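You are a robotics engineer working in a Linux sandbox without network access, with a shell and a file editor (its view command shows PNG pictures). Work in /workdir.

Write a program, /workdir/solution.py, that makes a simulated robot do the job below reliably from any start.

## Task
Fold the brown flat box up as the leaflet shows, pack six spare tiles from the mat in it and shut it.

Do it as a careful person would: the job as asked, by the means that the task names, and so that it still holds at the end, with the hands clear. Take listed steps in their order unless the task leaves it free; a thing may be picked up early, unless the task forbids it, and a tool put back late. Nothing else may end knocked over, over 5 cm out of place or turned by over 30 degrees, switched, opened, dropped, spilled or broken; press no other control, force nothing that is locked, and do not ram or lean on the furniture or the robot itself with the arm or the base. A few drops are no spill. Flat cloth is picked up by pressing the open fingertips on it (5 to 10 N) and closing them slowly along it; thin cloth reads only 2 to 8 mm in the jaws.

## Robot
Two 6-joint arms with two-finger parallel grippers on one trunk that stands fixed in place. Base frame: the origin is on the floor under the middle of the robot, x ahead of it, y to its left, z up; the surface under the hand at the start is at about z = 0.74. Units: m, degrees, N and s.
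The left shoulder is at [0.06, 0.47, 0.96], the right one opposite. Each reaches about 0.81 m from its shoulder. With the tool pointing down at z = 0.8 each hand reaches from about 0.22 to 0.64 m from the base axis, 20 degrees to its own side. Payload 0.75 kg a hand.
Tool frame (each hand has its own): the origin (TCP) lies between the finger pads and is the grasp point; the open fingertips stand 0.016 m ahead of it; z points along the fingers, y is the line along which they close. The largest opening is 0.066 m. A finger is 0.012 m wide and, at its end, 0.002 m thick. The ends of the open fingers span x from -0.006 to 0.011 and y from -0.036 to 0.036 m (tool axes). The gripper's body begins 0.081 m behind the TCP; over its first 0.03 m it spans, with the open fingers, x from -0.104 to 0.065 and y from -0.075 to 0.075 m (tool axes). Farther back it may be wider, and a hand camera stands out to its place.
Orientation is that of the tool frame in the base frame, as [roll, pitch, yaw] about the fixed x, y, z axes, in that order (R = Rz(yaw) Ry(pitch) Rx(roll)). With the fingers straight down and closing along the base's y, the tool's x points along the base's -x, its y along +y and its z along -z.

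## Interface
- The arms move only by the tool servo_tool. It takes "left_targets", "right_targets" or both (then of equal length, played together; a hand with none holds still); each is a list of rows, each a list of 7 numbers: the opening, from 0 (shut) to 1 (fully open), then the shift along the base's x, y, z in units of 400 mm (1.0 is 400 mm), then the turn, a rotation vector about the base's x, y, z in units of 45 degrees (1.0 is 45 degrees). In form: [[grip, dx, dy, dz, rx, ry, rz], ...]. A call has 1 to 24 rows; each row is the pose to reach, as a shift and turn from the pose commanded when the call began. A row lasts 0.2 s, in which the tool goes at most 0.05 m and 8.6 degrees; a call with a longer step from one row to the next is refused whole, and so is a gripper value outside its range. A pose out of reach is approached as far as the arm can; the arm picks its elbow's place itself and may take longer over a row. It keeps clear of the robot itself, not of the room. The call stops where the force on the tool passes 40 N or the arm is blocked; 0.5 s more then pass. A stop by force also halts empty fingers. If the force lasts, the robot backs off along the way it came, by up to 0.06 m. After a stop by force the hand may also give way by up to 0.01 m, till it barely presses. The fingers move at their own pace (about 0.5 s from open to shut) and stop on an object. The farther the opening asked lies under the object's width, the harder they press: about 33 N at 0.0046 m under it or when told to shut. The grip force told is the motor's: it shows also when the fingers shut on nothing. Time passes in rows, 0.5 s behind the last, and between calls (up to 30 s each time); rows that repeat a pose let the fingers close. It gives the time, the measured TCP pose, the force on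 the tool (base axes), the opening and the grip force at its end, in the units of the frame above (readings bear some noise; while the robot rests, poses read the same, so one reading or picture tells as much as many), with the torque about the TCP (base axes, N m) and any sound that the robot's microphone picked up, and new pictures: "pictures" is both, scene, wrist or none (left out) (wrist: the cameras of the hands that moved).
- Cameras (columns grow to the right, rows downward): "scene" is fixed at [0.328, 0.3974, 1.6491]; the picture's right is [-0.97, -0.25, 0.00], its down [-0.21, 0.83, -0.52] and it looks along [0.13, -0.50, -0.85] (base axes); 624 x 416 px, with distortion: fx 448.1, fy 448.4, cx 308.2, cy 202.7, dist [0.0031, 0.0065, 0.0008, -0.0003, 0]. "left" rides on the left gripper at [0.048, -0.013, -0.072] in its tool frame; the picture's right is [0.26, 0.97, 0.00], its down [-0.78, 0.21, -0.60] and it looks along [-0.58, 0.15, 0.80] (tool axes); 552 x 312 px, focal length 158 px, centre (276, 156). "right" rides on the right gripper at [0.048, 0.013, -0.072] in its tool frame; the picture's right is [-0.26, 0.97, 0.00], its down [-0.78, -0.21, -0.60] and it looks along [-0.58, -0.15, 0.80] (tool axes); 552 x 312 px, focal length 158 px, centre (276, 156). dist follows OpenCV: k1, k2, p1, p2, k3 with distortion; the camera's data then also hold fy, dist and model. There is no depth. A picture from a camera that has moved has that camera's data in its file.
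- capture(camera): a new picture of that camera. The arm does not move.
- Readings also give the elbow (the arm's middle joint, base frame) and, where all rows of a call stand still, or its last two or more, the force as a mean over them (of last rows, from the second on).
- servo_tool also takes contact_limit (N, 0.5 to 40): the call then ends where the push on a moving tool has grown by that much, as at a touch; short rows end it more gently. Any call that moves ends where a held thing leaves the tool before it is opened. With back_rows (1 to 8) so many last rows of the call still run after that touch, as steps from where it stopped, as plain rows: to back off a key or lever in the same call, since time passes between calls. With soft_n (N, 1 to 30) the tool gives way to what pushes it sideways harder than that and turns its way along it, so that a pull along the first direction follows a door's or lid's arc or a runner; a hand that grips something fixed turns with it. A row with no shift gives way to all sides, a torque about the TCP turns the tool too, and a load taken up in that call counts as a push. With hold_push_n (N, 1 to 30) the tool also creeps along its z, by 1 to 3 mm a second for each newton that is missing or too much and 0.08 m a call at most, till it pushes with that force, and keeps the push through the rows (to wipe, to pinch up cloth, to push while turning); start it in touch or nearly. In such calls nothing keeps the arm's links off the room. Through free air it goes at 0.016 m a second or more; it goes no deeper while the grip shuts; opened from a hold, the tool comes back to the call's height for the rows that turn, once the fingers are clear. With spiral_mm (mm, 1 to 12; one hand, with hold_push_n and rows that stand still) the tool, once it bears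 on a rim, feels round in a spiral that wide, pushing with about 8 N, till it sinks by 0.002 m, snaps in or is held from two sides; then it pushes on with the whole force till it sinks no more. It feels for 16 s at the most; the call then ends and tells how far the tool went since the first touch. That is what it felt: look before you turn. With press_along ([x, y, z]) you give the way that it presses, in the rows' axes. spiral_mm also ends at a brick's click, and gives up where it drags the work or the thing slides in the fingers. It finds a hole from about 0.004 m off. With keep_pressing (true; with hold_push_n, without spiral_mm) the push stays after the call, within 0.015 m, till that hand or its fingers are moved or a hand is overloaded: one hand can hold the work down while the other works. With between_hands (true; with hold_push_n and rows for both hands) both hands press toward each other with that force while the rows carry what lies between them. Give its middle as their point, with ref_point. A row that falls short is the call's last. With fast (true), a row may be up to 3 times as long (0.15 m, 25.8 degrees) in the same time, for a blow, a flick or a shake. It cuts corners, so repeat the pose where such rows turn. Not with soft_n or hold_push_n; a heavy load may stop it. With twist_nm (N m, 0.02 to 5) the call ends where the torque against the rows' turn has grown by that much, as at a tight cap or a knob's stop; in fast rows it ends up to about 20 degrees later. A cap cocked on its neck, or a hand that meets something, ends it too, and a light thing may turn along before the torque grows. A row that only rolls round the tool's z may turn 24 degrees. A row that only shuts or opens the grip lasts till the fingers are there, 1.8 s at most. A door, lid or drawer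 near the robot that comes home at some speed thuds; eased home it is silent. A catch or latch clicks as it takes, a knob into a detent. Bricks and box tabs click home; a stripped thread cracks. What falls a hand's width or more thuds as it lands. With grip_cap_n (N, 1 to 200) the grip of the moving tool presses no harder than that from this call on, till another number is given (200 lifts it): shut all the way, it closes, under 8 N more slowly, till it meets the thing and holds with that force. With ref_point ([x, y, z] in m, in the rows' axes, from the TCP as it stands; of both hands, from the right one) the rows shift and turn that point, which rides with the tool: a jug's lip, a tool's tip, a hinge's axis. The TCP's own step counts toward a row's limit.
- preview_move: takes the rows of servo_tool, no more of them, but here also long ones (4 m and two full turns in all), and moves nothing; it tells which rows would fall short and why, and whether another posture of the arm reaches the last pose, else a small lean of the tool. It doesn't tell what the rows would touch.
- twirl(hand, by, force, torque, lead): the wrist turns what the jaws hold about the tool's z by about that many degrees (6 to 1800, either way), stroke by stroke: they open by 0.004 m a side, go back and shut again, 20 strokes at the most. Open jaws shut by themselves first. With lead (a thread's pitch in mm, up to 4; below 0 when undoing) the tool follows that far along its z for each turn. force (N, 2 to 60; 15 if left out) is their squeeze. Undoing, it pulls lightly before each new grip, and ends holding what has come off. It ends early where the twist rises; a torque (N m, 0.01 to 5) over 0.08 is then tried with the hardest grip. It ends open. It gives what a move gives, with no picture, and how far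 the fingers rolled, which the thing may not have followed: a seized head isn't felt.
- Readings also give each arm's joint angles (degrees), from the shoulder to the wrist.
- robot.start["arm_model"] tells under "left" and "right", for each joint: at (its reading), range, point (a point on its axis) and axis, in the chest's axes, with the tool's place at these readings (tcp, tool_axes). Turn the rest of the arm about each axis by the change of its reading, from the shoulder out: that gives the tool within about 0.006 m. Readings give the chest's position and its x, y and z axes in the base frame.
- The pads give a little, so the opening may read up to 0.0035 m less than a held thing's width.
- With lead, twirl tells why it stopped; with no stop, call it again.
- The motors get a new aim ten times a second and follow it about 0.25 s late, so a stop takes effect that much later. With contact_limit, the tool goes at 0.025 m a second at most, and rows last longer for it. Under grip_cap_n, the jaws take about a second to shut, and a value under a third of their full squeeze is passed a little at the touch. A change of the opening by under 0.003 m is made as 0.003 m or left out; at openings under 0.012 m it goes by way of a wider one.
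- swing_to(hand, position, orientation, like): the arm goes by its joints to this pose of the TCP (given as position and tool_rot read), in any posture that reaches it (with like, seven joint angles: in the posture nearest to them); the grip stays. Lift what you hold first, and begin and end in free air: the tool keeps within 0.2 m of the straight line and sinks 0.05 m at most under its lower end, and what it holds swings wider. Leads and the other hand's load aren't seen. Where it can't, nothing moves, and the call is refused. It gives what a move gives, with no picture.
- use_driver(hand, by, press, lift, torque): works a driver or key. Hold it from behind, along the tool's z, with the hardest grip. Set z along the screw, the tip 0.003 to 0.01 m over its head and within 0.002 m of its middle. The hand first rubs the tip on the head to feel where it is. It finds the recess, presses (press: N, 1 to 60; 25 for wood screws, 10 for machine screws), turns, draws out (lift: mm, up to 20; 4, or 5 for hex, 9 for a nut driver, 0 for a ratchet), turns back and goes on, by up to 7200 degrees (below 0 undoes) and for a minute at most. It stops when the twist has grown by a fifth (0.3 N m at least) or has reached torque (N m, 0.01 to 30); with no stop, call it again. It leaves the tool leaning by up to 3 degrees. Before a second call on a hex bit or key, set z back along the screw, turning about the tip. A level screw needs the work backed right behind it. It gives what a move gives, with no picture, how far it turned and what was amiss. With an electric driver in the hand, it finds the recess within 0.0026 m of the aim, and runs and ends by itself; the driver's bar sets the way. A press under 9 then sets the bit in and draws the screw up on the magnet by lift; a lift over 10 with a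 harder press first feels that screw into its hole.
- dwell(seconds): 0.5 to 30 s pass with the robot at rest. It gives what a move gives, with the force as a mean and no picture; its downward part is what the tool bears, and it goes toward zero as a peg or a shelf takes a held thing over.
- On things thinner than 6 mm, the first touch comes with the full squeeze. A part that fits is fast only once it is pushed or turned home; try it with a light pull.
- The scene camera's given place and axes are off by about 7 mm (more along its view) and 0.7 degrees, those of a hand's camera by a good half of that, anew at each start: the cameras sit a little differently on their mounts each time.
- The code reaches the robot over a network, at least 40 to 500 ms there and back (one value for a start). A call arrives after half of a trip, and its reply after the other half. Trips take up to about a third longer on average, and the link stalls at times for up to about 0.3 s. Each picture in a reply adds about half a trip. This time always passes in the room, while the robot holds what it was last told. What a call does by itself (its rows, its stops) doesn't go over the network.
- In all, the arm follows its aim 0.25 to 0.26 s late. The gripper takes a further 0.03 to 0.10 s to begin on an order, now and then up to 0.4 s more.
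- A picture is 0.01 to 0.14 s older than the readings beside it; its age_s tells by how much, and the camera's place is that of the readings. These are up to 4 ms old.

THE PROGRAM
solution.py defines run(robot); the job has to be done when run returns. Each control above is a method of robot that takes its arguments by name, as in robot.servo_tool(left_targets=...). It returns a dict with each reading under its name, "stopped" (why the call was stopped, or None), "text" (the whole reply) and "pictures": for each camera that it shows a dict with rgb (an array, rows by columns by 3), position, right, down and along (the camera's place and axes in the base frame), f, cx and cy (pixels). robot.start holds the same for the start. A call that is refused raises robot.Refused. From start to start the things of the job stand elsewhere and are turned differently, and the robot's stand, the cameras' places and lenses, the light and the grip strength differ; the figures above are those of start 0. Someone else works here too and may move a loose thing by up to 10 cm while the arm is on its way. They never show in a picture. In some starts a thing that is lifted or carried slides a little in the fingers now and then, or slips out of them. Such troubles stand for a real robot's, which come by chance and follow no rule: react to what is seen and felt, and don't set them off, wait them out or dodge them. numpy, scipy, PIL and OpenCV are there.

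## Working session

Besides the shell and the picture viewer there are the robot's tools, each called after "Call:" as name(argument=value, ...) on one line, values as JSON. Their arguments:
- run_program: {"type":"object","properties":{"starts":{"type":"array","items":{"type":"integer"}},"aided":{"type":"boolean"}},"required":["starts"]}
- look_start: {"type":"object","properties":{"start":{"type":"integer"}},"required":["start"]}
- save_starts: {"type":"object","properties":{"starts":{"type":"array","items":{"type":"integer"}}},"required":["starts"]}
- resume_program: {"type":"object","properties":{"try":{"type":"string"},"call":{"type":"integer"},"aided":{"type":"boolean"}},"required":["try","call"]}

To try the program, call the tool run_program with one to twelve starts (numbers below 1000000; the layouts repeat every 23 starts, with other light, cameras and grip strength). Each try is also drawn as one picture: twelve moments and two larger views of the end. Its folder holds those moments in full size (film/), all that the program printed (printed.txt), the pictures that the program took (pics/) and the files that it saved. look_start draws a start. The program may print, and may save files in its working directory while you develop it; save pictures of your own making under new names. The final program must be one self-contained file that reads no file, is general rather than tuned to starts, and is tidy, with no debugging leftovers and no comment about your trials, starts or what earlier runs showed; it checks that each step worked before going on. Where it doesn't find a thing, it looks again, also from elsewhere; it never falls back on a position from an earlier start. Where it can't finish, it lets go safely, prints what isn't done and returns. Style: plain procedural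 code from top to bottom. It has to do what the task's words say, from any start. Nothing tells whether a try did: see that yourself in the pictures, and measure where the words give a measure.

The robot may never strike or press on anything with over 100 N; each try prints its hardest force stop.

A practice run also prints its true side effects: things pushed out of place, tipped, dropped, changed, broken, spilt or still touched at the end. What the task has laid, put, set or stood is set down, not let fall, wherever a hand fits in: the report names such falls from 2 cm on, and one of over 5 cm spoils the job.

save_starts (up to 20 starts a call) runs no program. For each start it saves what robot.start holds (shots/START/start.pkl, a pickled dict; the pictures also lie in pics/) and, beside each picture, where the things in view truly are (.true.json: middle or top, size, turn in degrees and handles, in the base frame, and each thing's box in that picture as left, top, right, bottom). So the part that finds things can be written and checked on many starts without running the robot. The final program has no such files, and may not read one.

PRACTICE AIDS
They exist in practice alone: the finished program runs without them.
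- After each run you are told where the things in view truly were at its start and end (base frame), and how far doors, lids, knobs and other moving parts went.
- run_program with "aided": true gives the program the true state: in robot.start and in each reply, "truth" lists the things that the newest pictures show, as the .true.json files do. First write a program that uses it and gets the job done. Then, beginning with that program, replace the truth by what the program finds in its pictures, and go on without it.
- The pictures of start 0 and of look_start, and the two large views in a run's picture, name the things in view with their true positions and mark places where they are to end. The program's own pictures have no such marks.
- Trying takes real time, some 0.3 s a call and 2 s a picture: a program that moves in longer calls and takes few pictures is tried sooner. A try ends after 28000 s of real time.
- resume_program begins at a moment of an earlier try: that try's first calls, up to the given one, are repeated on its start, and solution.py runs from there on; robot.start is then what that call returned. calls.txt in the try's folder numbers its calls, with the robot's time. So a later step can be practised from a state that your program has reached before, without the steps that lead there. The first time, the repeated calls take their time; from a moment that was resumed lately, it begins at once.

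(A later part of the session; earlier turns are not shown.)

```bash
cd /workdir && grep -h -B1 'lid seen' runs/104_*/log.txt runs/101_*/log.txt runs/100_*/log.txt runs/099_*/log.txt runs/096_*/log.txt | grep -v '^--' | cut -c1-260 | tail -120
```

```text
[(0.0, 0, 0, 0.49), (0.0, 20, 0, 0.51), (0.0, 38, 0, 0.52), (-0.8, 48, 16, 0.56), (0.0, 47, 42, 0.55), (0.0, 65, 50, 0.45), (3.4, 90, 67, 0.66), (14.7, 91, 86, 0.84), (14.5, 90, 89, 0.84)]
1079 t1952 lid seen 91 86 F [-4 -3 -1] gap 66.0/0 tip [ 98 -75 129] tuck=86(73) lid=94(86) box[-2 -2]+1 t0
[(0.0, 0, 0, 0.43), (0.0, 20, 0, 0.42), (0.0, 38, 0, 0.43), (0.0, 47, 20, 0.5), (0.0, 47, 42, 0.48), (0.0, 65, 50, 0.39), (0.0, 90, 62, 0.52), (6.0, 92, 86, 0.71), (7.2, 90, 88, 0.73)]
1096 t1838 lid seen 90 88 F [4 1 0] gap 66.1/0 tip [107 -76 130] tuck=88(88) lid=93(88) box[ 1 -7]+0 t0
[(0.0, 0, 0, 0.38), (0.0, 20, 0, 0.44), (0.0, 38, 0, 0.45), (0.0, 47, 20, 0.49), (0.0, 47, 42, 0.48), (0.0, 65, 50, 0.38), (-4.1, 91, 69, 0.58), (8.7, 91, 86, 0.79), (10.0, 90, 88, 0.8)]
1103 t1859 lid seen 90 88 F [-4 -2  0] gap 66.1/0 tip [ 98 -82 130]  box[ 5 -5]-1 t0
[(0.0, 0, 0, 0.46), (0.0, 20, 0, 0.51), (0.0, 38, 0, 0.5), (0.0, 47, 20, 0.52), (0.0, 47, 42, 0.51), (0.0, 65, 50, 0.47), (1.2, 90, 69, 0.6), (9.1, 90, 85, 0.75), (10.9, 90, 86, 0.77)]
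1133 t1784 lid seen 90 86 F [-1  0  1] gap 65.9/0 tip [ 98 -74 128] tuck=88(88) lid=93(86) box[ 2 -5]+1 t0
[(0.0, 0, 0, 0.45), (0.0, 20, 0, 0.51), (0.0, 38, 0, 0.48), (0.0, 47, 20, 0.52), (0.0, 47, 42, 0.53), (0.0, 65, 50, 0.47), (4.0, 90, 73, 0.65), (11.8, 91, 85, 0.78), (12.3, 90, 86, 0.79)]
1140 t1804 lid seen 90 86 F [-4 -2  0] gap 65.9/0 tip [ 96 -77 129]  box[ 2 -5]+1 t0
[(0.0, 0, 0, 0.44), (0.0, 20, 0, 0.43), (0.0, 38, 0, 0.43), (0.0, 47, 20, 0.5), (0.0, 47, 42, 0.5), (0.0, 65, 50, 0.46), (0.0, 90, 62, 0.55), (11.3, 91, 85, 0.82), (9.5, 90, 87, 0.81)]
1276 t2144 lid seen 91 85 F [-4 -1 -1] gap 66.1/0 tip [ 98 -70 130] tuck=87(76) lid=93(85) box[ 4 -5]+0 t0
[(0.0, 0, 0, 0.46), (0.0, 20, 0, 0.46), (0.0, 38, 0, 0.47), (0.0, 47, 20, 0.48), (0.0, 47, 42, 0.53), (0.0, 65, 50, 0.44), (0.0, 90, 62, 0.53), (8.5, 90, 86, 0.82), (10.3, 90, 87, 0.81)]
1284 t2166 lid seen 90 87 F [ 1  1 -1] gap 66.1/0 tip [ 96 -70 130] tuck=87(88) box[ 5 -5]+0 t0
[(0.0, 0, 0, 0.56), (0.0, 20, 0, 0.53), (0.0, 38, 0, 0.51), (-0.3, 44, 13, 0.57), (0.7, 51, 43, 0.57), (0.0, 65, 50, 0.48), (2.6, 91, 70, 0.62), (7.8, 92, 71, 0.69), (14.3, 90, 90, 0.76)]
1055 t1731 lid seen 90 90 F [-4 -2 -1] gap 66.1/0 tip [107 -80 130] tuck=86(88) lid=94(90) box[ 0 -6]+0 t0
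[(0.0, 0, 0, 0.53), (0.0, 20, 0, 0.53), (-0.6, 49, 3, 0.57), (1.8, 46, 20, 0.59), (3.4, 47, 47, 0.59), (0.0, 65, 50, 0.56), (2.5, 91, 66, 0.62), (-0.7, 89, 77, 0.63), (20.7, 90, 89, 0.85)]
1062 t1752 lid seen 90 89 F [-4 -2  0] gap 66.1/0 tip [ 98 -89 130]  box[ 3 -3]+0 t0
[(0.0, 0, 0, 0.51), (0.0, 20, 0, 0.49), (0.0, 38, 0, 0.48), (0.0, 47, 20, 0.51), (0.0, 47, 42, 0.5), (0.0, 65, 50, 0.43), (-1.6, 90, 67, 0.59), (14.1, 91, 87, 0.86), (12.7, 90, 88, 0.83)]
1191 t1787 lid seen 91 87 F [0 0 1] gap 66.0/0 tip [103 -72 130] tuck=87(74) lid=93(87) box[-2 -5]-1 t0
[(0.0, 0, 0, 0.48), (0.0, 20, 0, 0.5), (0.0, 38, 0, 0.49), (0.0, 47, 20, 0.51), (0.0, 47, 42, 0.52), (0.0, 65, 50, 0.48), (-1.7, 91, 67, 0.58), (13.8, 91, 87, 0.85), (13.0, 90, 88, 0.83)]
1199 t1807 lid seen 91 87 F [-4 -3  0] gap 66.0/0 tip [102 -76 131] tuck=87(72) box[-3 -6]-1 t0
[(0.0, 0, 0, 0.45), (0.0, 20, 0, 0.42), (0.0, 38, 0, 0.42), (0.0, 47, 20, 0.47), (0.0, 47, 42, 0.48), (0.0, 65, 50, 0.37), (-2.6, 90, 68, 0.58), (7.6, 91, 85, 0.83), (8.1, 90, 87, 0.83)]
1094 t1685 lid seen 90 87 F [4 2 0] gap 65.9/0 tip [ 98 -68 129] tuck=88(88) lid=92(87) box[-1 -6]+0 t0
[(0.0, 0, 0, 0.32), (0.0, 20, 0, 0.42), (0.0, 38, 0, 0.42), (0.0, 47, 20, 0.48), (0.0, 47, 42, 0.48), (0.0, 65, 50, 0.41), (0.0, 90, 62, 0.53), (7.3, 90, 85, 0.81), (7.2, 90, 86, 0.82)]
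1101 t1705 lid seen 90 85 F [-4 -1  0] gap 65.9/0 tip [ 96 -69 130] tuck=88(78) box[ 0 -6]+0 t0
[(0.0, 0, 0, 0.5), (0.0, 20, 0, 0.49), (0.0, 38, 0, 0.47), (0.0, 47, 20, 0.48), (0.0, 47, 42, 0.48), (0.0, 65, 50, 0.48), (2.8, 90, 67, 0.65), (14.7, 90, 87, 0.82), (16.4, 90, 88, 0.86)]
1129 t1758 lid seen 90 88 F [-3 -2 -1] gap 66.0/0 tip [103 -65 130] tuck=87(88) lid=93(88) box[ 1 -3]-1 t0
[(0.0, 0, 0, 0.51), (0.0, 20, 0, 0.5), (0.0, 38, 0, 0.48), (0.0, 47, 20, 0.5), (0.0, 47, 42, 0.54), (0.0, 65, 50, 0.52), (-0.4, 90, 67, 0.58), (16.9, 91, 86, 0.84), (15.8, 90, 89, 0.83)]
1137 t1778 lid seen 91 86 F [-4 -1 -1] gap 66.0/0 tip [ 99 -69 129] tuck=87(75) box[ 2 -3]+0 t0
[(0.0, 0, 0, 0.52), (0.0, 20, 0, 0.54), (0.0, 38, 0, 0.54), (0.4, 44, 17, 0.59), (2.0, 42, 48, 0.58), (0.0, 65, 50, 0.52), (0.0, 90, 62, 0.55), (11.8, 91, 87, 0.81), (14.4, 90, 89, 0.82)]
1068 t1916 lid seen 90 89 F [-4 -1  0] gap 66.0/0 tip [ 95 -81 129] tuck=87(88) lid=93(89) box[ 5 -4]+0 t0
[(0.0, 0, 0, 0.52), (0.0, 20, 0, 0.51), (0.0, 38, 0, 0.53), (-0.5, 44, 15, 0.57), (1.3, 47, 45, 0.57), (0.0, 65, 50, 0.5), (3.9, 90, 70, 0.65), (15.5, 90, 86, 0.83), (13.9, 90, 87, 0.81)]
1075 t1937 lid seen 90 86 F [-4 -2 -1] gap 66.0/0 tip [ 93 -80 128] tuck=87(75) lid=93(86) box[ 8 -4]+1 t0
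[(0.0, 0, 0, 0.41), (0.0, 20, 0, 0.46), (0.0, 38, 0, 0.46), (0.0, 47, 20, 0.5), (0.0, 47, 42, 0.48), (0.0, 65, 50, 0.45), (2.9, 90, 67, 0.69), (11.0, 90, 85, 0.78), (10.4, 90, 87, 0.78)]
1150 t2178 lid seen 90 85 F [-4 -1 -1] gap 66.0/0 tip [ 96 -68 129] tuck=87(80) lid=93(85) box[-12  -4]+1 t0
[(0.0, 0, 0, 0.43), (0.0, 20, 0, 0.43), (0.0, 38, 0, 0.49), (0.0, 47, 20, 0.52), (0.0, 47, 42, 0.49), (0.0, 65, 50, 0.48), (2.6, 90, 67, 0.64), (12.6, 90, 86, 0.82), (12.3, 90, 86, 0.82)]
1157 t2200 lid seen 90 86 F [-4 -1 -1] gap 66.0/0 tip [ 92 -73 128] tuck=87(77) box[-11  -6]+0 t0
[(0.0, 0, 0, 0.45), (0.0, 20, 0, 0.5), (0.0, 38, 0, 0.53), (1.3, 43, 19, 0.57), (1.4, 41, 43, 0.56), (0.0, 65, 50, 0.51), (2.0, 90, 70, 0.62), (17.7, 92, 87, 0.82), (18.5, 90, 89, 0.82)]
1073 t2110 lid seen 90 89 F [-2  0  2] gap 66.0/0 tip [ 98 -80 130] tuck=87(88) lid=93(89) box[-1 -6]-1 t0
[(0.0, 0, 0, 0.46), (0.0, 20, 0, 0.5), (0.0, 38, 0, 0.55), (0.0, 47, 20, 0.55), (3.1, 41, 43, 0.57), (0.0, 65, 50, 0.52), (1.4, 90, 73, 0.65), (16.4, 90, 86, 0.84), (17.1, 90, 86, 0.84)]
1078 t2131 lid seen 90 86 F [-5 -2  0] gap 66.0/0 tip [ 94 -78 129] lid=93(86) box[ 4 -7]+0 t0
[(0.0, 0, 0, 0.44), (0.0, 20, 0, 0.52), (0.0, 38, 0, 0.5), (0.0, 47, 20, 0.55), (2.4, 45, 39, 0.59), (0.0, 65, 50, 0.53), (-6.0, 90, 67, 0.56), (18.7, 90, 88, 0.89), (17.7, 90, 89, 0.9)]
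1031 t1556 lid seen 90 88 F [-4 -2 -1] gap 66.0/0 tip [103 -74 130] tuck=87(73) lid=93(88) box[-2 -6]+1 t0
[(0.0, 0, 0, 0.49), (0.0, 20, 0, 0.55), (0.0, 38, 0, 0.51), (2.6, 47, 16, 0.59), (7.1, 47, 41, 0.61), (1.1, 60, 45, 0.58), (0.8, 90, 68, 0.65), (18.5, 90, 88, 0.89), (17.1, 90, 88, 0.88)]
1038 t1576 lid seen 90 88 F [-4 -2  1] gap 66.0/0 tip [ 99 -78 129]  box[-2 -8]+1 t0
[(0.0, 0, 0, 0.48), (0.0, 20, 0, 0.44), (0.0, 38, 0, 0.48), (0.0, 47, 20, 0.52), (0.0, 47, 42, 0.51), (0.0, 65, 50, 0.44), (0.0, 90, 62, 0.53), (10.5, 91, 86, 0.8), (10.4, 90, 87, 0.81)]
1092 t1864 lid seen 91 86 F [-3 -2  0] gap 66.0/0 tip [103 -73 129] tuck=87(76) lid=93(86) box[ 1 -4]+0 t0
[(0.0, 0, 0, 0.41), (0.0, 20, 0, 0.46), (0.0, 38, 0, 0.51), (0.0, 47, 20, 0.53), (0.0, 47, 42, 0.52), (0.0, 65, 50, 0.48), (-3.7, 90, 69, 0.57), (9.3, 91, 86, 0.8), (8.1, 90, 88, 0.76)]
1099 t1885 lid seen 91 86 F [-4 -2 -1] gap 66.0/0 tip [ 99 -79 129]  box[ 1 -4]+0 t0
[(0.0, 0, 0, 0.5), (0.0, 20, 0, 0.49), (0.0, 38, 0, 0.49), (0.0, 47, 20, 0.55), (0.0, 47, 42, 0.54), (0.0, 65, 50, 0.54), (2.1, 91, 71, 0.66), (0.1, 89, 72, 0.63), (14.3, 90, 89, 0.84)]
1009 t1726 lid seen 90 89 F [0 1 1] gap 65.9/0 tip [103 -74 130] tuck=86(88) lid=94(89) box[-4 -6]+1 t0
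[(0.0, 0, 0, 0.53), (0.0, 20, 0, 0.5), (0.0, 38, 0, 0.51), (-0.7, 48, 17, 0.57), (0.0, 47, 42, 0.55), (0.0, 65, 50, 0.51), (3.4, 90, 69, 0.71), (1.8, 91, 72, 0.67), (14.8, 90, 89, 0.82)]
1015 t1745 lid seen 90 89 F [-5 -1 -1] gap 65.9/0 tip [ 95 -83 132]  box[-5 -6]+1 t0
[(0.0, 0, 0, 0.51), (0.0, 20, 0, 0.44), (0.0, 38, 0, 0.52), (0.2, 50, 23, 0.57), (0.0, 47, 42, 0.52), (0.0, 65, 50, 0.48), (4.0, 92, 68, 0.73), (13.3, 90, 87, 0.85), (13.9, 90, 88, 0.86)]
1107 t1966 lid seen 90 88 F [1 0 0] gap 65.7/0 tip [ 97 -71 129] tuck=86(88) lid=94(88) box[-5 -5]+0 t0
[(0.0, 0, 0, 0.48), (0.0, 20, 0, 0.45), (0.0, 38, 0, 0.51), (-0.7, 50, 25, 0.57), (-0.2, 53, 41, 0.56), (0.0, 65, 50, 0.5), (1.2, 89, 71, 0.64), (12.9, 91, 87, 0.84), (12.7, 90, 88, 0.84)]
1113 t1987 lid seen 91 87 F [-4 -2  0] gap 65.7/0 tip [ 98 -75 130] tuck=86(74) box[-7 -8]+1 t0
[(0.0, 0, 0, 0.41), (0.0, 20, 0, 0.47), (0.0, 38, 0, 0.53), (0.0, 47, 20, 0.53), (0.0, 47, 42, 0.52), (0.0, 65, 50, 0.49), (0.9, 91, 67, 0.62), (5.7, 91, 86, 0.7), (9.7, 90, 87, 0.76)]
1127 t1819 lid seen 90 87 F [3 2 0] gap 66.1/0 tip [ 98 -76 130] tuck=88(88) lid=93(87) box[ 3 -4]+0 t0
[(0.0, 0, 0, 0.44), (0.0, 20, 0, 0.47), (0.0, 38, 0, 0.49), (0.0, 47, 20, 0.53), (0.0, 47, 42, 0.53), (0.0, 65, 50, 0.54), (-2.7, 90, 74, 0.58), (-2.4, 90, 74, 0.61), (11.3, 90, 86, 0.8)]
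1135 t1841 lid seen 90 86 F [-4 -1  0] gap 66.1/0 tip [ 93 -78 129]  box[ 6 -5]+0 t0
[(0.0, 0, 0, 0.53), (0.0, 20, 0, 0.51), (0.0, 38, 0, 0.54), (3.1, 47, 21, 0.6), (1.6, 40, 36, 0.59), (0.0, 65, 50, 0.52), (0.0, 90, 62, 0.56), (12.6, 91, 87, 0.81), (14.7, 90, 89, 0.83)]
1100 t1890 lid seen 90 89 F [-1  0  1] gap 66.0/0 tip [107 -73 130] tuck=88(88) lid=93(89) box[-1 -4]+1 t0
[(3.4, -1, 3, 0.58), (0.0, 20, 0, 0.51), (1.2, 45, 6, 0.58), (3.6, 41, 22, 0.6), (6.5, 40, 43, 0.62), (0.0, 65, 50, 0.53), (2.0, 91, 71, 0.66), (20.6, 92, 86, 0.89), (19.8, 90, 89, 0.89)]
1108 t1912 lid seen 92 86 F [-4 -1 -1] gap 66.0/0 tip [ 97 -83 129] tuck=87(72) lid=93(86) box[ 1 -2]+1 t0
[(0.0, 0, 0, 0.48), (0.0, 20, 0, 0.48), (0.0, 38, 0, 0.49), (0.0, 47, 20, 0.55), (0.0, 47, 42, 0.53), (0.0, 65, 50, 0.49), (-0.0, 90, 68, 0.58), (12.7, 90, 88, 0.73), (7.5, 90, 88, 0.69)]
1151 t1735 lid seen 90 88 F [ 1 -1  2] gap 65.9/0 tip [109 -76 132] tuck=87(72) lid=93(88) box[ -1 -11]+0 t0
[(0.0, 0, 0, 0.45), (0.0, 20, 0, 0.51), (0.0, 38, 0, 0.51), (0.7, 49, 23, 0.57), (0.0, 47, 42, 0.55), (0.0, 65, 50, 0.53), (2.6, 90, 69, 0.66), (15.1, 90, 86, 0.83), (13.2, 90, 87, 0.81)]
1158 t1754 lid seen 90 86 F [-4 -1 -1] gap 65.9/0 tip [ 99 -79 129] tuck=87(76) lid=93(86) box[ 6 -8]+1 t0
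[(0.0, 0, 0, 0.52), (0.0, 20, 0, 0.46), (0.0, 38, 0, 0.48), (0.0, 47, 20, 0.51), (0.0, 47, 42, 0.5), (0.0, 65, 50, 0.49), (-2.0, 91, 71, 0.61), (13.7, 91, 86, 0.86), (12.7, 90, 87, 0.86)]
1104 t1834 lid seen 91 86 F [-3 -1  0] gap 66.0/0 tip [ 97 -67 129] tuck=87(76) lid=93(86) box[ 0 -4]+0 t0
[(0.0, 0, 0, 0.52), (0.0, 20, 0, 0.45), (0.0, 38, 0, 0.46), (0.0, 47, 20, 0.51), (0.0, 47, 42, 0.51), (0.0, 65, 50, 0.48), (0.0, 90, 62, 0.53), (14.2, 90, 86, 0.85), (14.4, 90, 88, 0.86)]
1110 t1854 lid seen 90 88 F [-3 -1 -1] gap 66.0/0 tip [ 96 -71 129] tuck=87(88) lid=93(88) box[ 0 -5]+0 t0
[(0.0, 0, 0, 0.4), (0.0, 20, 0, 0.47), (0.0, 38, 0, 0.53), (0.3, 55, 23, 0.56), (0.4, 46, 40, 0.57), (0.0, 65, 50, 0.5), (-0.5, 90, 69, 0.6), (8.0, 91, 85, 0.78), (7.6, 90, 88, 0.73)]
1024 t1677 lid seen 91 85 F [4 2 0] gap 66.0/0 tip [100 -73 128] tuck=88(76) lid=92(85) box[ 3 -1]+1 t0
[(0.0, 0, 0, 0.41), (0.0, 20, 0, 0.51), (0.0, 38, 0, 0.51), (3.9, 56, 25, 0.59), (4.9, 44, 44, 0.6), (0.0, 65, 50, 0.51), (-1.8, 90, 68, 0.58), (6.0, 90, 86, 0.74), (6.8, 90, 87, 0.71)]
1030 t1696 lid seen 90 87 F [-4  0 -1] gap 66.0/0 tip [102 -75 129]  box[ 0 -6]+1 t0
[(2.0, -13, 3, 0.57), (0.0, 20, 0, 0.49), (0.0, 38, 0, 0.51), (-0.7, 53, 20, 0.56), (0.0, 47, 42, 0.53), (0.0, 65, 50, 0.52), (3.1, 90, 70, 0.71), (0.0, 90, 76, 0.55), (15.0, 90, 88, 0.87)]
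1177 t1931 lid seen 90 88 F [-3 -1 -1] gap 66.1/0 tip [ 95 -72 130] tuck=87(88) lid=93(88) box[-12  -4]+0 t0
[(0.0, 0, 0, 0.53), (0.0, 20, 0, 0.52), (0.0, 38, 0, 0.54), (1.1, 51, 24, 0.58), (0.0, 47, 42, 0.55), (0.0, 65, 50, 0.5), (1.6, 90, 71, 0.67), (16.4, 91, 87, 0.87), (17.1, 90, 88, 0.87)]
1184 t1951 lid seen 90 88 F [-4 -2 -1] gap 66.1/0 tip [ 94 -75 130]  box[-12  -5]+0 t0
[(0.0, 0, 0, 0.51), (0.0, 20, 0, 0.45), (0.0, 38, 0, 0.48), (0.0, 47, 20, 0.51), (0.0, 47, 42, 0.53), (0.0, 65, 50, 0.45), (0.0, 90, 62, 0.5), (7.4, 90, 87, 0.74), (7.5, 90, 88, 0.74)]
1143 t1817 lid seen 90 88 F [3 2 0] gap 65.9/0 tip [102 -73 129] tuck=88(88) lid=92(88) box[-2 -7]+1 t0
[(0.0, 0, 0, 0.42), (0.0, 20, 0, 0.46), (0.0, 38, 0, 0.48), (0.0, 47, 20, 0.54), (0.0, 47, 42, 0.51), (0.0, 65, 50, 0.46), (0.0, 90, 62, 0.54), (9.3, 90, 87, 0.77), (9.1, 90, 87, 0.75)]
1152 t1839 lid seen 90 87 F [2 2 0] gap 65.9/0 tip [ 98 -79 131] tuck=88(75) box[-2 -8]+1 t0
[(0.0, 0, 0, 0.38), (0.0, 20, 0, 0.34), (0.0, 38, 0, 0.44), (0.0, 47, 20, 0.42), (0.0, 47, 42, 0.44), (0.0, 65, 50, 0.4), (9.7, 89, 58, 0.75), (-1.5, 90, 76, 0.6), (1.6, 90, 86, 0.61)]
993 t1614 lid seen 89 58 F [ 2  1 -2] gap 66.0/0 tip [100 -76 130] tuck=60(75) lid=63(58) box[ 6 -4]-1 t0
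[(0.0, 0, 0, 0.44), (0.0, 20, 0, 0.5), (0.0, 38, 0, 0.51), (0.0, 47, 20, 0.54), (0.0, 47, 42, 0.53), (0.0, 65, 50, 0.51), (1.7, 90, 70, 0.65), (-1.4, 89, 72, 0.64), (11.9, 90, 87, 0.81)]
1039 t1666 lid seen 90 87 F [0 0 1] gap 66.0/0 tip [ 98 -76 129] tuck=88(88) lid=92(87) 
[(0.0, 0, 0, 0.45), (0.0, 20, 0, 0.5), (0.0, 38, 0, 0.51), (0.0, 47, 20, 0.55), (0.0, 47, 42, 0.54), (0.0, 65, 50, 0.54), (3.3, 90, 70, 0.67), (0.9, 90, 73, 0.65), (13.0, 90, 87, 0.83)]
1045 t1685 lid seen 90 87 F [-5 -3 -2] gap 66.0/0 tip [ 94 -80 130]  
[(0.0, 0, 0, 0.37), (0.0, 20, 0, 0.46), (0.0, 38, 0, 0.55), (13.3, 54, 34, 0.72), (12.3, 50, 40, 0.7), (0.0, 65, 50, 0.48), (10.2, 90, 71, 0.78), (4.6, 88, 88, 0.7), (3.5, 90, 85, 0.64)]
1061 t1680 lid seen 54 34 F [-4 -2 -1] gap 65.9/0 tip [ 97 -86 130] wingR=68(60) bearR=86(84) tuck=57(70) lid=38(34) box[ 4 -4]+0 t0
[(0.0, 0, 0, 0.43), (0.0, 20, 0, 0.42), (0.0, 38, 0, 0.47), (0.0, 47, 20, 0.49), (0.0, 47, 42, 0.53), (0.0, 65, 50, 0.47), (-0.7, 91, 69, 0.59), (13.7, 93, 87, 0.72), (12.2, 90, 89, 0.72)]
1177 t1829 lid seen 93 87 F [-4 -1  0] gap 65.9/0 tip [ 89 -88 131] tuck=84(71) lid=96(87) box[-3 -3]-2 t0
[(0.0, 0, 0, 0.47), (0.0, 20, 0, 0.47), (0.0, 38, 0, 0.5), (0.0, 47, 20, 0.54), (3.9, 50, 43, 0.58), (0.0, 65, 50, 0.52), (7.3, 91, 68, 0.7), (15.5, 91, 87, 0.76), (12.8, 90, 89, 0.74)]
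1183 t1849 lid seen 91 87 F [-4 -1 -1] gap 65.9/0 tip [ 85 -85 129]  box[ 1 -6]-1 t0
[(0.0, 0, 0, 0.44), (0.0, 20, 0, 0.36), (0.0, 38, 0, 0.43), (0.0, 47, 20, 0.47), (0.0, 47, 42, 0.42), (0.0, 65, 50, 0.45), (13.5, 90, 57, 0.84), (1.2, 90, 76, 0.67), (0.7, 90, 86, 0.6)]
1061 t1734 lid seen 90 57 F [-3 -2 -1] gap 65.9/0 tip [100 -78 128] tuck=59(70) lid=60(57) box[ 7 -6]+0 t0
[(0.0, 0, 0, 0.48), (0.0, 20, 0, 0.5), (0.0, 38, 0, 0.47), (0.5, 47, 19, 0.57), (1.5, 55, 35, 0.57), (0.0, 65, 50, 0.52), (2.2, 90, 68, 0.62), (15.0, 91, 87, 0.8), (10.9, 90, 89, 0.75)]
1110 t1792 lid seen 91 87 F [1 1 0] gap 65.9/0 tip [105 -70 130] tuck=88(74) lid=92(87) box[ 1 -9]+0 t0
[(0.0, 0, 0, 0.48), (0.0, 20, 0, 0.51), (0.0, 38, 0, 0.52), (4.3, 47, 26, 0.6), (1.5, 50, 43, 0.57), (0.0, 65, 50, 0.53), (0.2, 90, 69, 0.62), (16.4, 91, 85, 0.86), (14.8, 90, 88, 0.84)]
1117 t1813 lid seen 91 85 F [-4 -2 -1] gap 65.9/0 tip [ 97 -76 129]  box[ 4 -7]+0 t0
[(0.0, 0, 0, 0.5), (0.0, 20, 0, 0.52), (4.1, 52, 11, 0.64), (8.8, 51, 16, 0.71), (17.3, 49, 40, 0.82), (15.9, 51, 39, 0.8), (3.1, 90, 67, 0.63), (1.3, 89, 88, 0.63), (4.9, 90, 89, 0.67)]
1022 t1796 lid seen 49 40 F [ 0  0 -3] gap 66.0/0 tip [101 -77 130] wingR=65(60) bearR=86(83) tuck=61(81) lid=39(40) box[  0 -12]+0 t0
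[(0.0, 0, 0, 0.48), (0.0, 20, 0, 0.44), (0.0, 38, 0, 0.47), (0.0, 47, 20, 0.53), (0.0, 47, 42, 0.52), (0.0, 65, 50, 0.46), (0.9, 90, 67, 0.6), (10.5, 91, 86, 0.79), (10.7, 90, 87, 0.76)]
1120 t1927 lid seen 90 87 F [-4 -1 -1] gap 66.0/0 tip [ 94 -65 130] tuck=87(88) lid=93(87) box[ -2 -11]+1 t0
[(0.0, 0, 0, 0.53), (0.0, 20, 0, 0.51), (0.0, 38, 0, 0.56), (0.0, 49, 21, 0.57), (0.0, 47, 42, 0.54), (0.0, 65, 50, 0.51), (7.8, 90, 68, 0.73), (7.8, 89, 70, 0.73), (12.6, 90, 88, 0.81)]
1125 t1946 lid seen 90 88 F [-4 -1  0] gap 66.0/0 tip [ 88 -73 129]  box[ -1 -10]+0 t0
[(0.0, 0, 0, 0.44), (0.0, 20, 0, 0.46), (0.0, 38, 0, 0.46), (0.0, 47, 20, 0.5), (0.0, 47, 42, 0.48), (0.0, 65, 50, 0.42), (0.3, 91, 65, 0.58), (11.3, 93, 82, 0.75), (11.0, 90, 87, 0.73)]
1051 t1822 lid seen 93 82 F [-1  0  3] gap 66.0/0 tip [107 -50 130] tuck=91(69) lid=86(82) box[-13   3]+1 t0
[(0.0, 0, 0, 0.5), (0.0, 20, 0, 0.44), (0.0, 38, 0, 0.45), (0.0, 47, 20, 0.55), (0.0, 47, 42, 0.48), (0.0, 65, 50, 0.44), (7.0, 92, 68, 0.74), (9.1, 90, 88, 0.78), (9.6, 90, 87, 0.75)]
1057 t1844 lid seen 90 87 F [-4 -3 -1] gap 66.0/0 tip [ 91 -63 131] tuck=84(88) lid=96(87) box[-8 -3]+3 t0
[(0.0, 0, 0, 0.43), (-2.6, 37, 1, 0.56), (16.2, 51, 7, 0.77), (19.0, 48, 13, 0.81), (18.3, 43, 20, 0.8), (4.8, 52, 48, 0.63), (8.7, 91, 68, 0.75), (6.7, 88, 90, 0.72), (8.1, 90, 86, 0.73)]
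1074 t2079 lid seen 48 13 F [-1 -1 -2] gap 65.9/0 tip [104 -76 130] bearR=86(84) wingR=68(60) back=44(48) lid=15(13) box[ 4 -5]+0 t0
[(0.0, 0, 0, 0.54), (0.0, 20, 0, 0.47), (0.0, 38, 0, 0.49), (0.0, 47, 20, 0.54), (0.0, 47, 42, 0.5), (0.0, 65, 50, 0.48), (-2.9, 90, 66, 0.62), (14.0, 91, 86, 0.82), (14.5, 90, 88, 0.84)]
1182 t2249 lid seen 90 88 F [1 0 1] gap 65.9/0 tip [ 85 -65 131] tuck=85(88) lid=94(88) box[ 7 -3]+0 t0
[(0.0, 0, 0, 0.55), (0.0, 20, 0, 0.48), (0.0, 38, 0, 0.51), (-1.8, 51, 22, 0.56), (0.0, 47, 42, 0.52), (0.0, 65, 50, 0.49), (3.4, 92, 70, 0.67), (13.4, 90, 86, 0.82), (12.3, 90, 88, 0.8)]
1190 t2273 lid seen 90 86 F [-4 -1 -1] gap 65.9/0 tip [ 84 -68 129] tuck=85(70) box[ 7 -4]+0 t0
```

```bash
cd /workdir && sed -n '/STEP 13/,$p' runs/104_start502/log.txt | grep -v '^   miss' | cut -c1-230 | head -120
```

```text
MARK 974 STEP 13 shutting the lid t1721
982 t1738 moved F [ 0  0 -4] gap 62.2/0 tip [100  -3  80]  box[1 0]-1 t0
992 t1759 held F [ -2 -10  17] gap 1.8/33 tip [-100  -23   27]  box[ 1 -4]+0 t0
1002 t1774 pinch F [ 6 -4  2] gap 2.2/14 tip [ -1 265  21] tuck=66(68) box[-2 -5]+0 t0
1006 t1782 lifted F [11  4  3] gap 2.5/14 tip [  1 107 192] tuck=54(68) lid=14(0) bearL=88(83) box[-2 -5]+0 t0
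1009 t1788 rest F [ 1  0 -3] gap 40.5/0 tip [ -1 207 166] tuck=62(66) bearL=84(83) box[2 1]-1 t0
1016 t1805 leaned F [-5  3  0] gap 66.0/0 tip [100  10 123] bearL=90(83) box[3 1]-1 t0
1026 t1820 left off F [-3  1 -1] gap 66.0/0 tip [101  13 122] lid=32(34) tuck=62(69) bearR=90(83) box[-6  8]+5 t0
1030 t1824 wings 54 55 F [ 0  0 -3] gap 0.0/26 tip [-111    6  117]  box[-6  8]+5 t0
1034 t1827 wings 54 75 F [-2  9 -3] gap 0.0/26 tip [-105    2  115] wingL=68(57) wingR=78(61) box[-5  9]+5 t0
1040 t1832 wings 54 92 F [-9  7  0] gap 0.0/26 tip [-102    2  116] wingL=72(57) wingR=108(61) box[-7  8]+6 t0
1044 t1836 wings 47 92 F [-7  1  5] gap 0.0/26 tip [-98  -7 107] wingR=111(61) lid=42(34) box[-9  6]+6 t0
1050 t1841 wings 40 92 F [-9 -4  9] gap 0.0/26 tip [-102  -12   93] wingL=64(57) wingR=114(61) lid=44(34) bearL=98(83) bearR=98(83) box[-9  7]+6 t0
1053 t1843 e33 9.5 F [-12   8  12] gap 0.0/26 tip [-106  -13   88] wingL=60(57) bearL=102(83) bearR=102(83) box[-10   8]+7 t0
MISHAP 1053 a wing of the lid rests on its side
   FIX 1063 lid 23 61
   FIX 1063 wingR 69 54
   FIX 1063 back 48 69
   FIX 1064 lid 23 59
   FIX 1064 wingR 69 53
   FIX 1064 back 48 71
   FIX box 1064 [-142.2   95.8] 0.003385499308649287 (60, 0.48655020382525205)
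   NOFIT 1068 (158, 0.3427297567869947)
   NOFIT 1069 (147, 0.37584126555986297)
MISHAP 1069 the box was lost from sight
   FIX 1080 back 21 33
   FIX 1080 wingR 69 60
[(-8.1, 21, -4, 0.54), (18.5, 34, 21, 0.88), (16.8, 38, 15, 0.86), (19.6, 33, 23, 0.88), (19.4, 28, 32, 0.89), (2.9, 48, 56, 0.67), (3.6, 90, 66, 0.78), (4.1, 91, 81, 0.78), (2.2, 90, 82, 0.67)]
1080 t1919 lid seen 33 23 F [ 1  1 -2] gap 66.0/0 tip [ 42 -58 131] bearR=84(83) back=21(33) wingR=69(60) box[ 3 -3]-1 t0
   FIX 1084 wingL 61 50
   FIX 1084 back 21 33
   FIX 1089 wingL 61 50
   FIX 1089 back 21 33
1089 t1938 moved F [ 0  0 -2] gap 62.0/0 tip [-103    2   75] bearL=84(83) wingL=61(50) box[4 0]-1 t0
  call 1092 stopped in row 22 (left hand): the force on the tool passed its limit at 40 N (the readings are from after the stop) (hand on the other arm); the commanded pose is now the measured one
MISHAP 1092 a move was cut short: stopped in row 22 (left hand): the force on the tool passed its limit at 40 N (the readings are from after the stop) (hand on the other arm); the commanded pose is now the measured one
   FIX 1105 lid 41 33
   FIX 1109 wingR 69 60
   FIX 1109 back 21 34
[(-1.1, 26, 3, 0.59), (-2.9, 30, -2, 0.58), (19.2, 39, 16, 0.8), (23.6, 34, 23, 0.86), (11.3, 55, 33, 0.71), (-3.4, 64, 44, 0.58), (3.3, 91, 64, 0.64), (2.6, 89, 85, 0.7), (2.9, 91, 88, 0.62)]
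1109 t2008 lid seen 34 23 F [-1 -1 -2] gap 66.0/0 tip [101 -89 132]  box[ 2 -1]-1 t0
   FIX 1115 back 21 32
1120 t2033 held F [ 0  5 17] gap 2.0/32 tip [-100  -24   27] back=21(32) wingL=61(56) box[-2 -2]-1 t0
1129 t2052 leaned F [-4  3 -1] gap 66.0/0 tip [ 99  12 122] wingR=60(61) tuck=68(69) box[ 1 -1]-1 t0
   FIX 1132 lid 71 57
   FIX 1136 lid 71 59
1138 t2067 left off F [-1  1 -2] gap 66.0/0 tip [ 95  11 121] tuck=68(66) lid=71(59) bearR=87(83) bearL=88(83) box[-5  8]+6 t0
1144 t2073 wings 54 55 F [0 1 2] gap 0.0/25 tip [-112    7  119]  box[-5  9]+6 t0
1150 t2078 wings 54 75 F [-5 -2 -3] gap 0.0/26 tip [-106    4  117] wingR=65(61) lid=75(59) sideR=92(89) box[-1 14]+6 t0
1156 t2083 wings 54 92 F [-16  -9   5] gap 0.0/25 tip [-114   10  117] wingL=65(58) lid=77(59) box[ 7 16]+5 t0
1162 t2089 wings 47 92 F [-15  -9  13] gap 0.0/26 tip [-117    8  107] wingL=61(58) wingR=61(61) lid=84(59) box[10 17]+4 t0
1168 t2094 wings 40 92 F [-17   6   4] gap 0.0/26 tip [-118    1   94] wingL=51(58) wingR=51(61) lid=91(59) box[ 8 18]+3 t0
1171 t2096 e33 3.7 F [-17   0  13] gap 0.0/26 tip [-119   -3   86] wingL=38(58) wingR=39(61) lid=96(59) box[ 8 18]+3 t0
1175 t2101 e19 F [ 0  0 -2] gap 0.0/26 tip [-133  -21   89] wingL=10(87) wingR=11(87) lid=102(69) box[ 6 25]+5 t0
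   FIX 1178 lid 101 75
1182 t2115 left on F [-2 -7  0] gap 31.0/0 tip [  0 -55  82] tuck=68(71) wingR=2(87) lid=101(75) box[-7 16]+0 t0
1188 t2123 backstop F [-5  5 -2] gap 66.0/0 tip [-1 83 33] tuck=73(71) back=65(90) lid=94(75) box[-6 14]+1 t0
1191 t2125 e20 F [-3 -9  2] gap 31.2/1 tip [  0 -48  78] tuck=93(71) box[-6 14]+1 t0
1195 t2128 e15 F [ 0 -1  6] gap 31.8/2 tip [  0 -47  70] tuck=98(71) lid=98(75) box[-6 14]+1 t0
1200 t2132 e10 F [0 2 9] gap 31.8/2 tip [  0 -49  61] lid=101(75) box[-6 14]+1 t0
1203 t2136 shifted F [2 8 2] gap 46.7/1 tip [  0 -66  61] tuck=68(71) box[-9 16]+1 t0
1206 t2139 pressed F [ -6 -13  25] gap 46.0/0 tip [  0 -65  59] rim=94(87) inner=85(93) box[-9 16]+1 t0
1210 t2144 released F [ 2  6 -2] gap 46.5/0 tip [  0 -95 104] lid=65(75) box[-9 17]+1 t0
1213 t2147 clear F [ 1  5 -1] gap 46.5/0 tip [  0 -96 105] lid=60(75) back=34(90) wingR=16(87) wingL=15(87) box[-9 17]+0 t0
   FIX 1218 wingR 17 60
   FIX 1218 lid 59 41
[(0.0, 0, 0, 0.42), (-6.4, 34, -1, 0.55), (7.0, 48, 4, 0.66), (12.2, 51, 22, 0.72), (14.6, 45, 41, 0.74), (-7.4, 64, 41, 0.52), (6.7, 90, 60, 0.69), (9.7, 91, 84, 0.8), (4.2, 90, 88, 0.62)]
1218 t2156 lid seen 45 41 F [ 0 -1  2] gap 66.0/0 tip [107 -73 131] wingR=17(60) lid=59(41) box[ 1 -3]+0 t0
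   FIX 1221 wingR 17 60
   FIX 1221 lid 59 41
   FIX 1227 wingR 17 60
   FIX 1227 lid 59 41
1227 t2174 moved F [ 1  0 -3] gap 62.0/0 tip [102   3  79]  box[ 1 -1]-1 t0
   FIX 1233 wingR 17 53
1238 t2197 held F [ 3 12 16] gap 2.5/34 tip [-101  -25   27] wingR=17(53) box[-4  1]-3 t0
   FIX 1246 wingR 17 66
   FIX 1246 wingL 16 56
   FIX 1246 tuck 68 78
1248 t2222 leaned F [-4  2 -1] gap 66.0/0 tip [101  16 121] wingR=17(66) wingL=16(56) tuck=68(78) box[0 1]-1 t0
   FIX 1251 wingR 17 66
   FIX 1251 tuck 68 78
   FIX 1251 lid 82 52
   FIX 1251 wingL 16 56
   FIX 1256 wingR 17 66
   FIX 1256 wingL 16 59
   FIX 1256 tuck 68 78
   FIX 1256 lid 82 53
1258 t2240 left off F [-1  1 -1] gap 66.0/0 tip [ 99  21 121] wingL=16(59) lid=82(53) box[ 7 -7]+0 t0
1262 t2243 wings 54 55 F [ 0  6 -3] gap 0.0/24 tip [-110    4  116] wingL=18(59) box[ 7 -7]+0 t0
1265 t2245 wings 54 75 F [ 0  5 -3] gap 0.0/24 tip [-105    1  114]  box[ 8 -7]+1 t0
1268 t2248 wings 54 92 F [ 0  5 -3] gap 0.0/23 tip [-99   0 113]  box[10 -5]+1 t0
1271 t2250 wings 47 92 F [ 0  6 -3] gap 0.0/24 tip [-98  -8 104] lid=91(53) box[10 -5]+2 t0
1274 t2252 wings 40 92 F [0 1 1] gap 0.0/24 tip [-99 -15  95] lid=98(53) box[11 -5]+2 t0
1277 t2254 e33 -0.4 F [0 0 2] gap 0.0/24 tip [-97 -20  87] wingR=24(66) lid=105(53) box[11 -5]+2 t0
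1281 t2258 e19 F [ 0  4 -3] gap 0.0/24 tip [-132  -22   90] wingR=2(87) wingL=2(87) lid=110(69) box[11 -5]+2 t0
   FIX 1284 tuck 68 81
   FIX 1284 lid 110 75
1289 t2273 left on F [-3 -6  0] gap 31.0/0 tip [  1 -55  82] tuck=68(81) lid=109(75) box[12 -1]+0 t0
  call 1290 stopped in row 20 (right hand): the force on the tool passed its limit at 42 N (the readings are from after the stop); the commanded pose is now the measured one
MISHAP 1290 a move was cut short: stopped in row 20 (right hand): the force on the tool passed its limit at 42 N (the readings are from after the stop); the commanded pose is now the measured one
   FIX 1301 lid 74 83
   FIX 1302 lid 74 83
   FIX 1305 tuck 68 59
   FIX 1305 lid 74 85
[(3.2, -11, -12, 0.62), (-12.7, 29, 9, 0.54), (-14.6, 34, 3, 0.52), (-2.2, 35, 17, 0.59), (1.8, 54, 50, 0.63), (12.0, 49, 59, 0.73), (7.1, 89, 56, 0.62), (13.6, 91, 85, 0.84), (12.7, 89, 82, 0.8)]
1305 t2316 lid seen 91 85 F [-3  3 -2] gap 66.0/0 tip [   6 -138  128] tuck=68(59) lid=74(85) wingR=16(88) box[11 -2]+0 t0
   FIX 1315 tuck 68 84
   FIX 1315 lid 74 57
   FIX 1315 wingL 15 59
[(5.1, -11, -12, 0.63), (-10.0, 32, 6, 0.55), (-13.1, 37, 1, 0.53), (-8.8, 40, 15, 0.53), (12.5, 48, 59, 0.71), (14.8, 50, 57, 0.74), (6.9, 89, 56, 0.63), (12.3, 90, 86, 0.78), (11.8, 89, 84, 0.76)]
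1315 t2342 lid seen 50 57 F [ 1  0 -2] gap 66.0/0 tip [   0 -144  133] tuck=68(84) lid=74(57) wingL=15(59) box[ 7 -1]+0 t0
   FIX 1316 tuck 68 86
   FIX 1316 lid 74 56
   FIX 1316 wingL 15 59
[(6.2, -10, -14, 0.64), (-12.6, 31, 6, 0.53), (-14.6, 34, 3, 0.51), (-11.6, 38, 17, 0.5), (15.3, 50, 57, 0.73), (17.7, 51, 56, 0.75), (8.4, 90, 56, 0.67), (14.4, 90, 74, 0.82), (11.7, 89, 83, 0.75)]
1316 t2342 lid seen 51 56 F [ 1  0 -2] gap 66.0/0 tip [  -2 -143  135]  box[9 0]+0 t0
   FIX 1321 wingR 16 54
   FIX 1321 tuck 68 86
   FIX 1321 lid 74 56
   FIX 1328 wingR 16 54
```

```bash
cd /workdir && for s in 242 500; do echo == $s; sed -n '/STEP 12/,$p' runs/104_start$s/log.txt | grep -E 'slot|SABO|MISHAP|FAILED|slid|moved' | cut -c1-330 | head -40; done; ls runs/104_start500 | head -20; ls runs/104_start500/film
```

```text
== 242
675 t1086 moved F [ 0  0 -3] gap 62.1/0 tip [100   1  70]  box[ 0 -3]-1 t0
680  slot  0 seen [] true []
SABOTAGE (54, 8, 6)
MISHAP 715 sabotage
727  slot  0 seen [(56, 4)] true [(60, 6, 12, 0)]
748  slot  1 seen [(58, -20)] true [(61, -16, 12, 0)]
SABOTAGE None
788  slot  2 seen [(58, -20), (56, 37)] true [(60, -15, 12, 0), (58, 41, 12, 0)]
SABOTAGE (-30, -30, 6)
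MISHAP 823 sabotage
837  slot  2 seen [(58, -19), (55, 38), (-29, -37)] true [(61, -16, 12, 0), (58, 40, 12, 0), (-26, -33, 12, 0)]
864  slot  3 seen [(-56, -20), (58, -20), (55, 38)] true [(61, -15, 12, 0), (58, 41, 12, 0), (-52, -16, 12, 0)]
SABOTAGE None
904  slot  4 seen [(58, -20), (56, 38), (-56, -21), (-53, 36)] true [(61, -15, 12, 0), (58, 41, 12, 0), (-51, -16, 12, 0), (-48, 40, 12, 0)]
SABOTAGE None
946  slot  5 seen [(57, -20), (54, 38), (-56, -21), (0, 38), (-55, 36)] true [(60, -15, 12, 0), (59, 42, 12, 0), (-51, -15, 12, 0), (-48, 40, 12, 0), (3, 42, 12, 0)]
SABOTAGE (56, -40, 6)
MISHAP 984 a move was cut short: stopped in row 6 (right hand): the force on the tool passed its limit at 47 N (the readings are from after the stop); the commanded pose is now the measured one
MISHAP 1004 a move was cut short: stopped in row 1 (right hand): the force on the tool passed its limit at 41 N (the readings are from after the stop); the commanded pose is now the measured one
1023 t1631 moved F [ 1  0 -3] gap 62.4/0 tip [100   2  79] rim=95(87) inner=84(93) box[-2 -5]+0 t0
1027  slot  5 seen [(-56, -19), (-1, 39), (-55, 37), (54, 39), (56, -19)] true [(60, -14, 12, 0), (60, 42, 12, 0), (-50, -15, 12, 0), (-48, 40, 12, 0), (4, 42, 12, 0), (45, -5, 30, 0)]
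MISHAP 1056 only 5 tiles are in the box, and no other is in sight
1072  slot  5 seen [(-57, -20), (-2, 39), (-55, 37), (55, 39), (56, -18)] true [(60, -15, 12, 0), (60, 41, 12, 0), (-50, -16, 12, 0), (-48, 39, 12, 0), (4, 42, 12, 0), (45, -6, 30, 0)]
MISHAP 1101 only 5 tiles are in the box, and no other is in sight
1116  slot  5 seen [(-57, -19), (-1, 39), (-56, 37), (55, 39), (56, -18)] true [(61, -14, 12, 0), (60, 42, 12, 0), (-49, -16, 12, 0), (-48, 40, 12, 0), (4, 42, 12, 0), (45, -5, 30, 0)]
MISHAP 1150 only 5 tiles are in the box, and no other is in sight
1163  slot  5 seen [(-57, -20), (-1, 39), (-55, 37), (54, 39), (56, -18)] true [(60, -16, 12, 0), (59, 40, 12, 0), (-50, -18, 12, 0), (-49, 37, 12, 0), (3, 40, 12, 0), (44, -7, 30, 0)]
MISHAP 1194 only 5 tiles are in the box, and no other is in sight
FAILED packing the tiles only 5 tiles are in the box, and no other is in sight
== 500
713 t1163 moved F [ 1  0 -3] gap 62.6/0 tip [102   0  70]  box[3 0]+1 t0
718  slot  0 seen [] true []
742  slot  0 seen [] true []
SABOTAGE (54, 8, 6)
MISHAP 779 sabotage
791  slot  0 seen [(55, -2)] true [(52, 2, 12, 0)]
815  slot  1 seen [(58, -20)] true [(54, -16, 12, 0)]
SABOTAGE None
855  slot  2 seen [(57, 38), (57, -19)] true [(55, -15, 12, 0), (53, 40, 12, 0)]
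SABOTAGE None
898  slot  3 seen [(57, -19), (-55, 38), (56, 38)] true [(55, -15, 12, 0), (53, 41, 12, 0), (-55, 39, 12, 0)]
SABOTAGE None
942  slot  4 seen [(57, -20), (-55, 37), (2, 38), (56, 38)] true [(55, -15, 12, 0), (53, 41, 12, 0), (-55, 39, 12, 0), (-1, 43, 12, 0)]
SABOTAGE (56, -40, 6)
MISHAP 981 a move was cut short: stopped in row 7 (right hand): the force on the tool passed its limit at 40 N (the readings are from after the stop); the commanded pose is now the measured one
1005 t1625 moved F [ 1  1 -2] gap 61.9/0 tip [100   0  82] rim=95(87) inner=84(93) box[ 2 -2]+1 t0
1010  slot  4 seen [(-56, 40), (2, 40), (56, 40), (56, -17)] true [(57, -14, 12, 0), (55, 42, 12, 0), (-54, 41, 12, 0), (1, 43, 12, 0), (57, -34, 30, 0)]
1055  slot  5 seen [(1, -21), (-55, 39), (2, 40), (56, 40), (56, -17)] true [(57, -13, 12, 0), (54, 43, 12, 0), (-54, 42, 12, 0), (1, 44, 12, 0), (56, -32, 30, 0), (0, -16, 12, 0)]
MISHAP 1091 only 5 tiles are in the box, and no other is in sight
1104  slot  4 seen [(0, -20), (1, 40), (-56, 40), (56, 40), (64, -39)] true [(55, -12, 12, 0), (53, 44, 12, 0), (-55, 43, 12, 0), (0, 45, 12, 0), (55, -32, 30, 0), (-2, -15, 12, 0)]
1112 t1792 slid F [ 6 -5 16] gap 0.3/1 tip [ 49 -29  40]  box[ 6 -5]+0 t0
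1118  slot  5 seen [(-55, 40), (1, 40), (56, 40), (-3, -20), (54, -18)] true [(53, -13, 12, 0), (53, 43, 12, 0), (-55, 42, 12, 0), (0, 44, 12, 0), (42, -18, 30, 0), (-4, -16, 12, 0)]
MISHAP 1153 only 5 tiles are in the box, and no other is in sight
1167  slot  5 seen [(-55, 39), (1, 40), (56, 40), (-4, -20), (54, -22)] true [(53, -13, 12, 0), (53, 43, 12, 0), (-56, 42, 12, 0), (-1, 44, 12, 0), (42, -18, 30, 0), (-4, -16, 12, 0)]
MISHAP 1202 only 5 tiles are in the box, and no other is in sight
1217  slot  5 seen [(-56, 39), (1, 40), (56, 40), (-4, -20), (55, -21)] true [(53, -13, 12, 0), (53, 43, 12, 0), (-55, 42, 12, 0), (0, 44, 12, 0), (41, -18, 30, 0), (-4, -16, 12, 0)]
MISHAP 1252 only 5 tiles are in the box, and no other is in sight
1268  slot  5 seen [(-56, 40), (1, 40), (56, 41), (-4, -20), (55, -22)] true [(53, -10, 12, 0), (53, 46, 12, 0), (-55, 44, 12, 0), (0, 46, 12, 0), (42, -16, 30, 0), (-4, -13, 12, 0)]
MISHAP 1305 only 5 tiles are in the box, and no other is in sight
1320  slot  5 seen [(2, 40), (-56, 40), (55, 40), (-3, -20), (54, -21)] true [(53, -11, 12, 0), (53, 45, 12, 0), (-55, 44, 12, 0), (0, 46, 12, 0), (42, -16, 30, 0), (-4, -14, 12, 0)]
MISHAP 1359 only 5 tiles are in the box, and no other is in sight
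FAILED packing the tiles only 5 tiles are in the box, and no other is in sight
calls.txt
film
film.png
log.pkl
log.txt
mark0.pkl
mark1005.pkl
mark1010.pkl
mark1055.pkl
mark106.pkl
mark1104.pkl
mark1112.pkl
mark1118.pkl
mark1167.pkl
mark119.pkl
mark1217.pkl
mark1268.pkl
mark1320.pkl
mark1359.pkl
mark1364.pkl
00_0s.png
01_62s.png
02_116s.png
03_218s.png
04_431s.png
05_610s.png
06_755s.png
07_1031s.png
08_1413s.png
09_1770s.png
10_1937s.png
11_2166s.png
```

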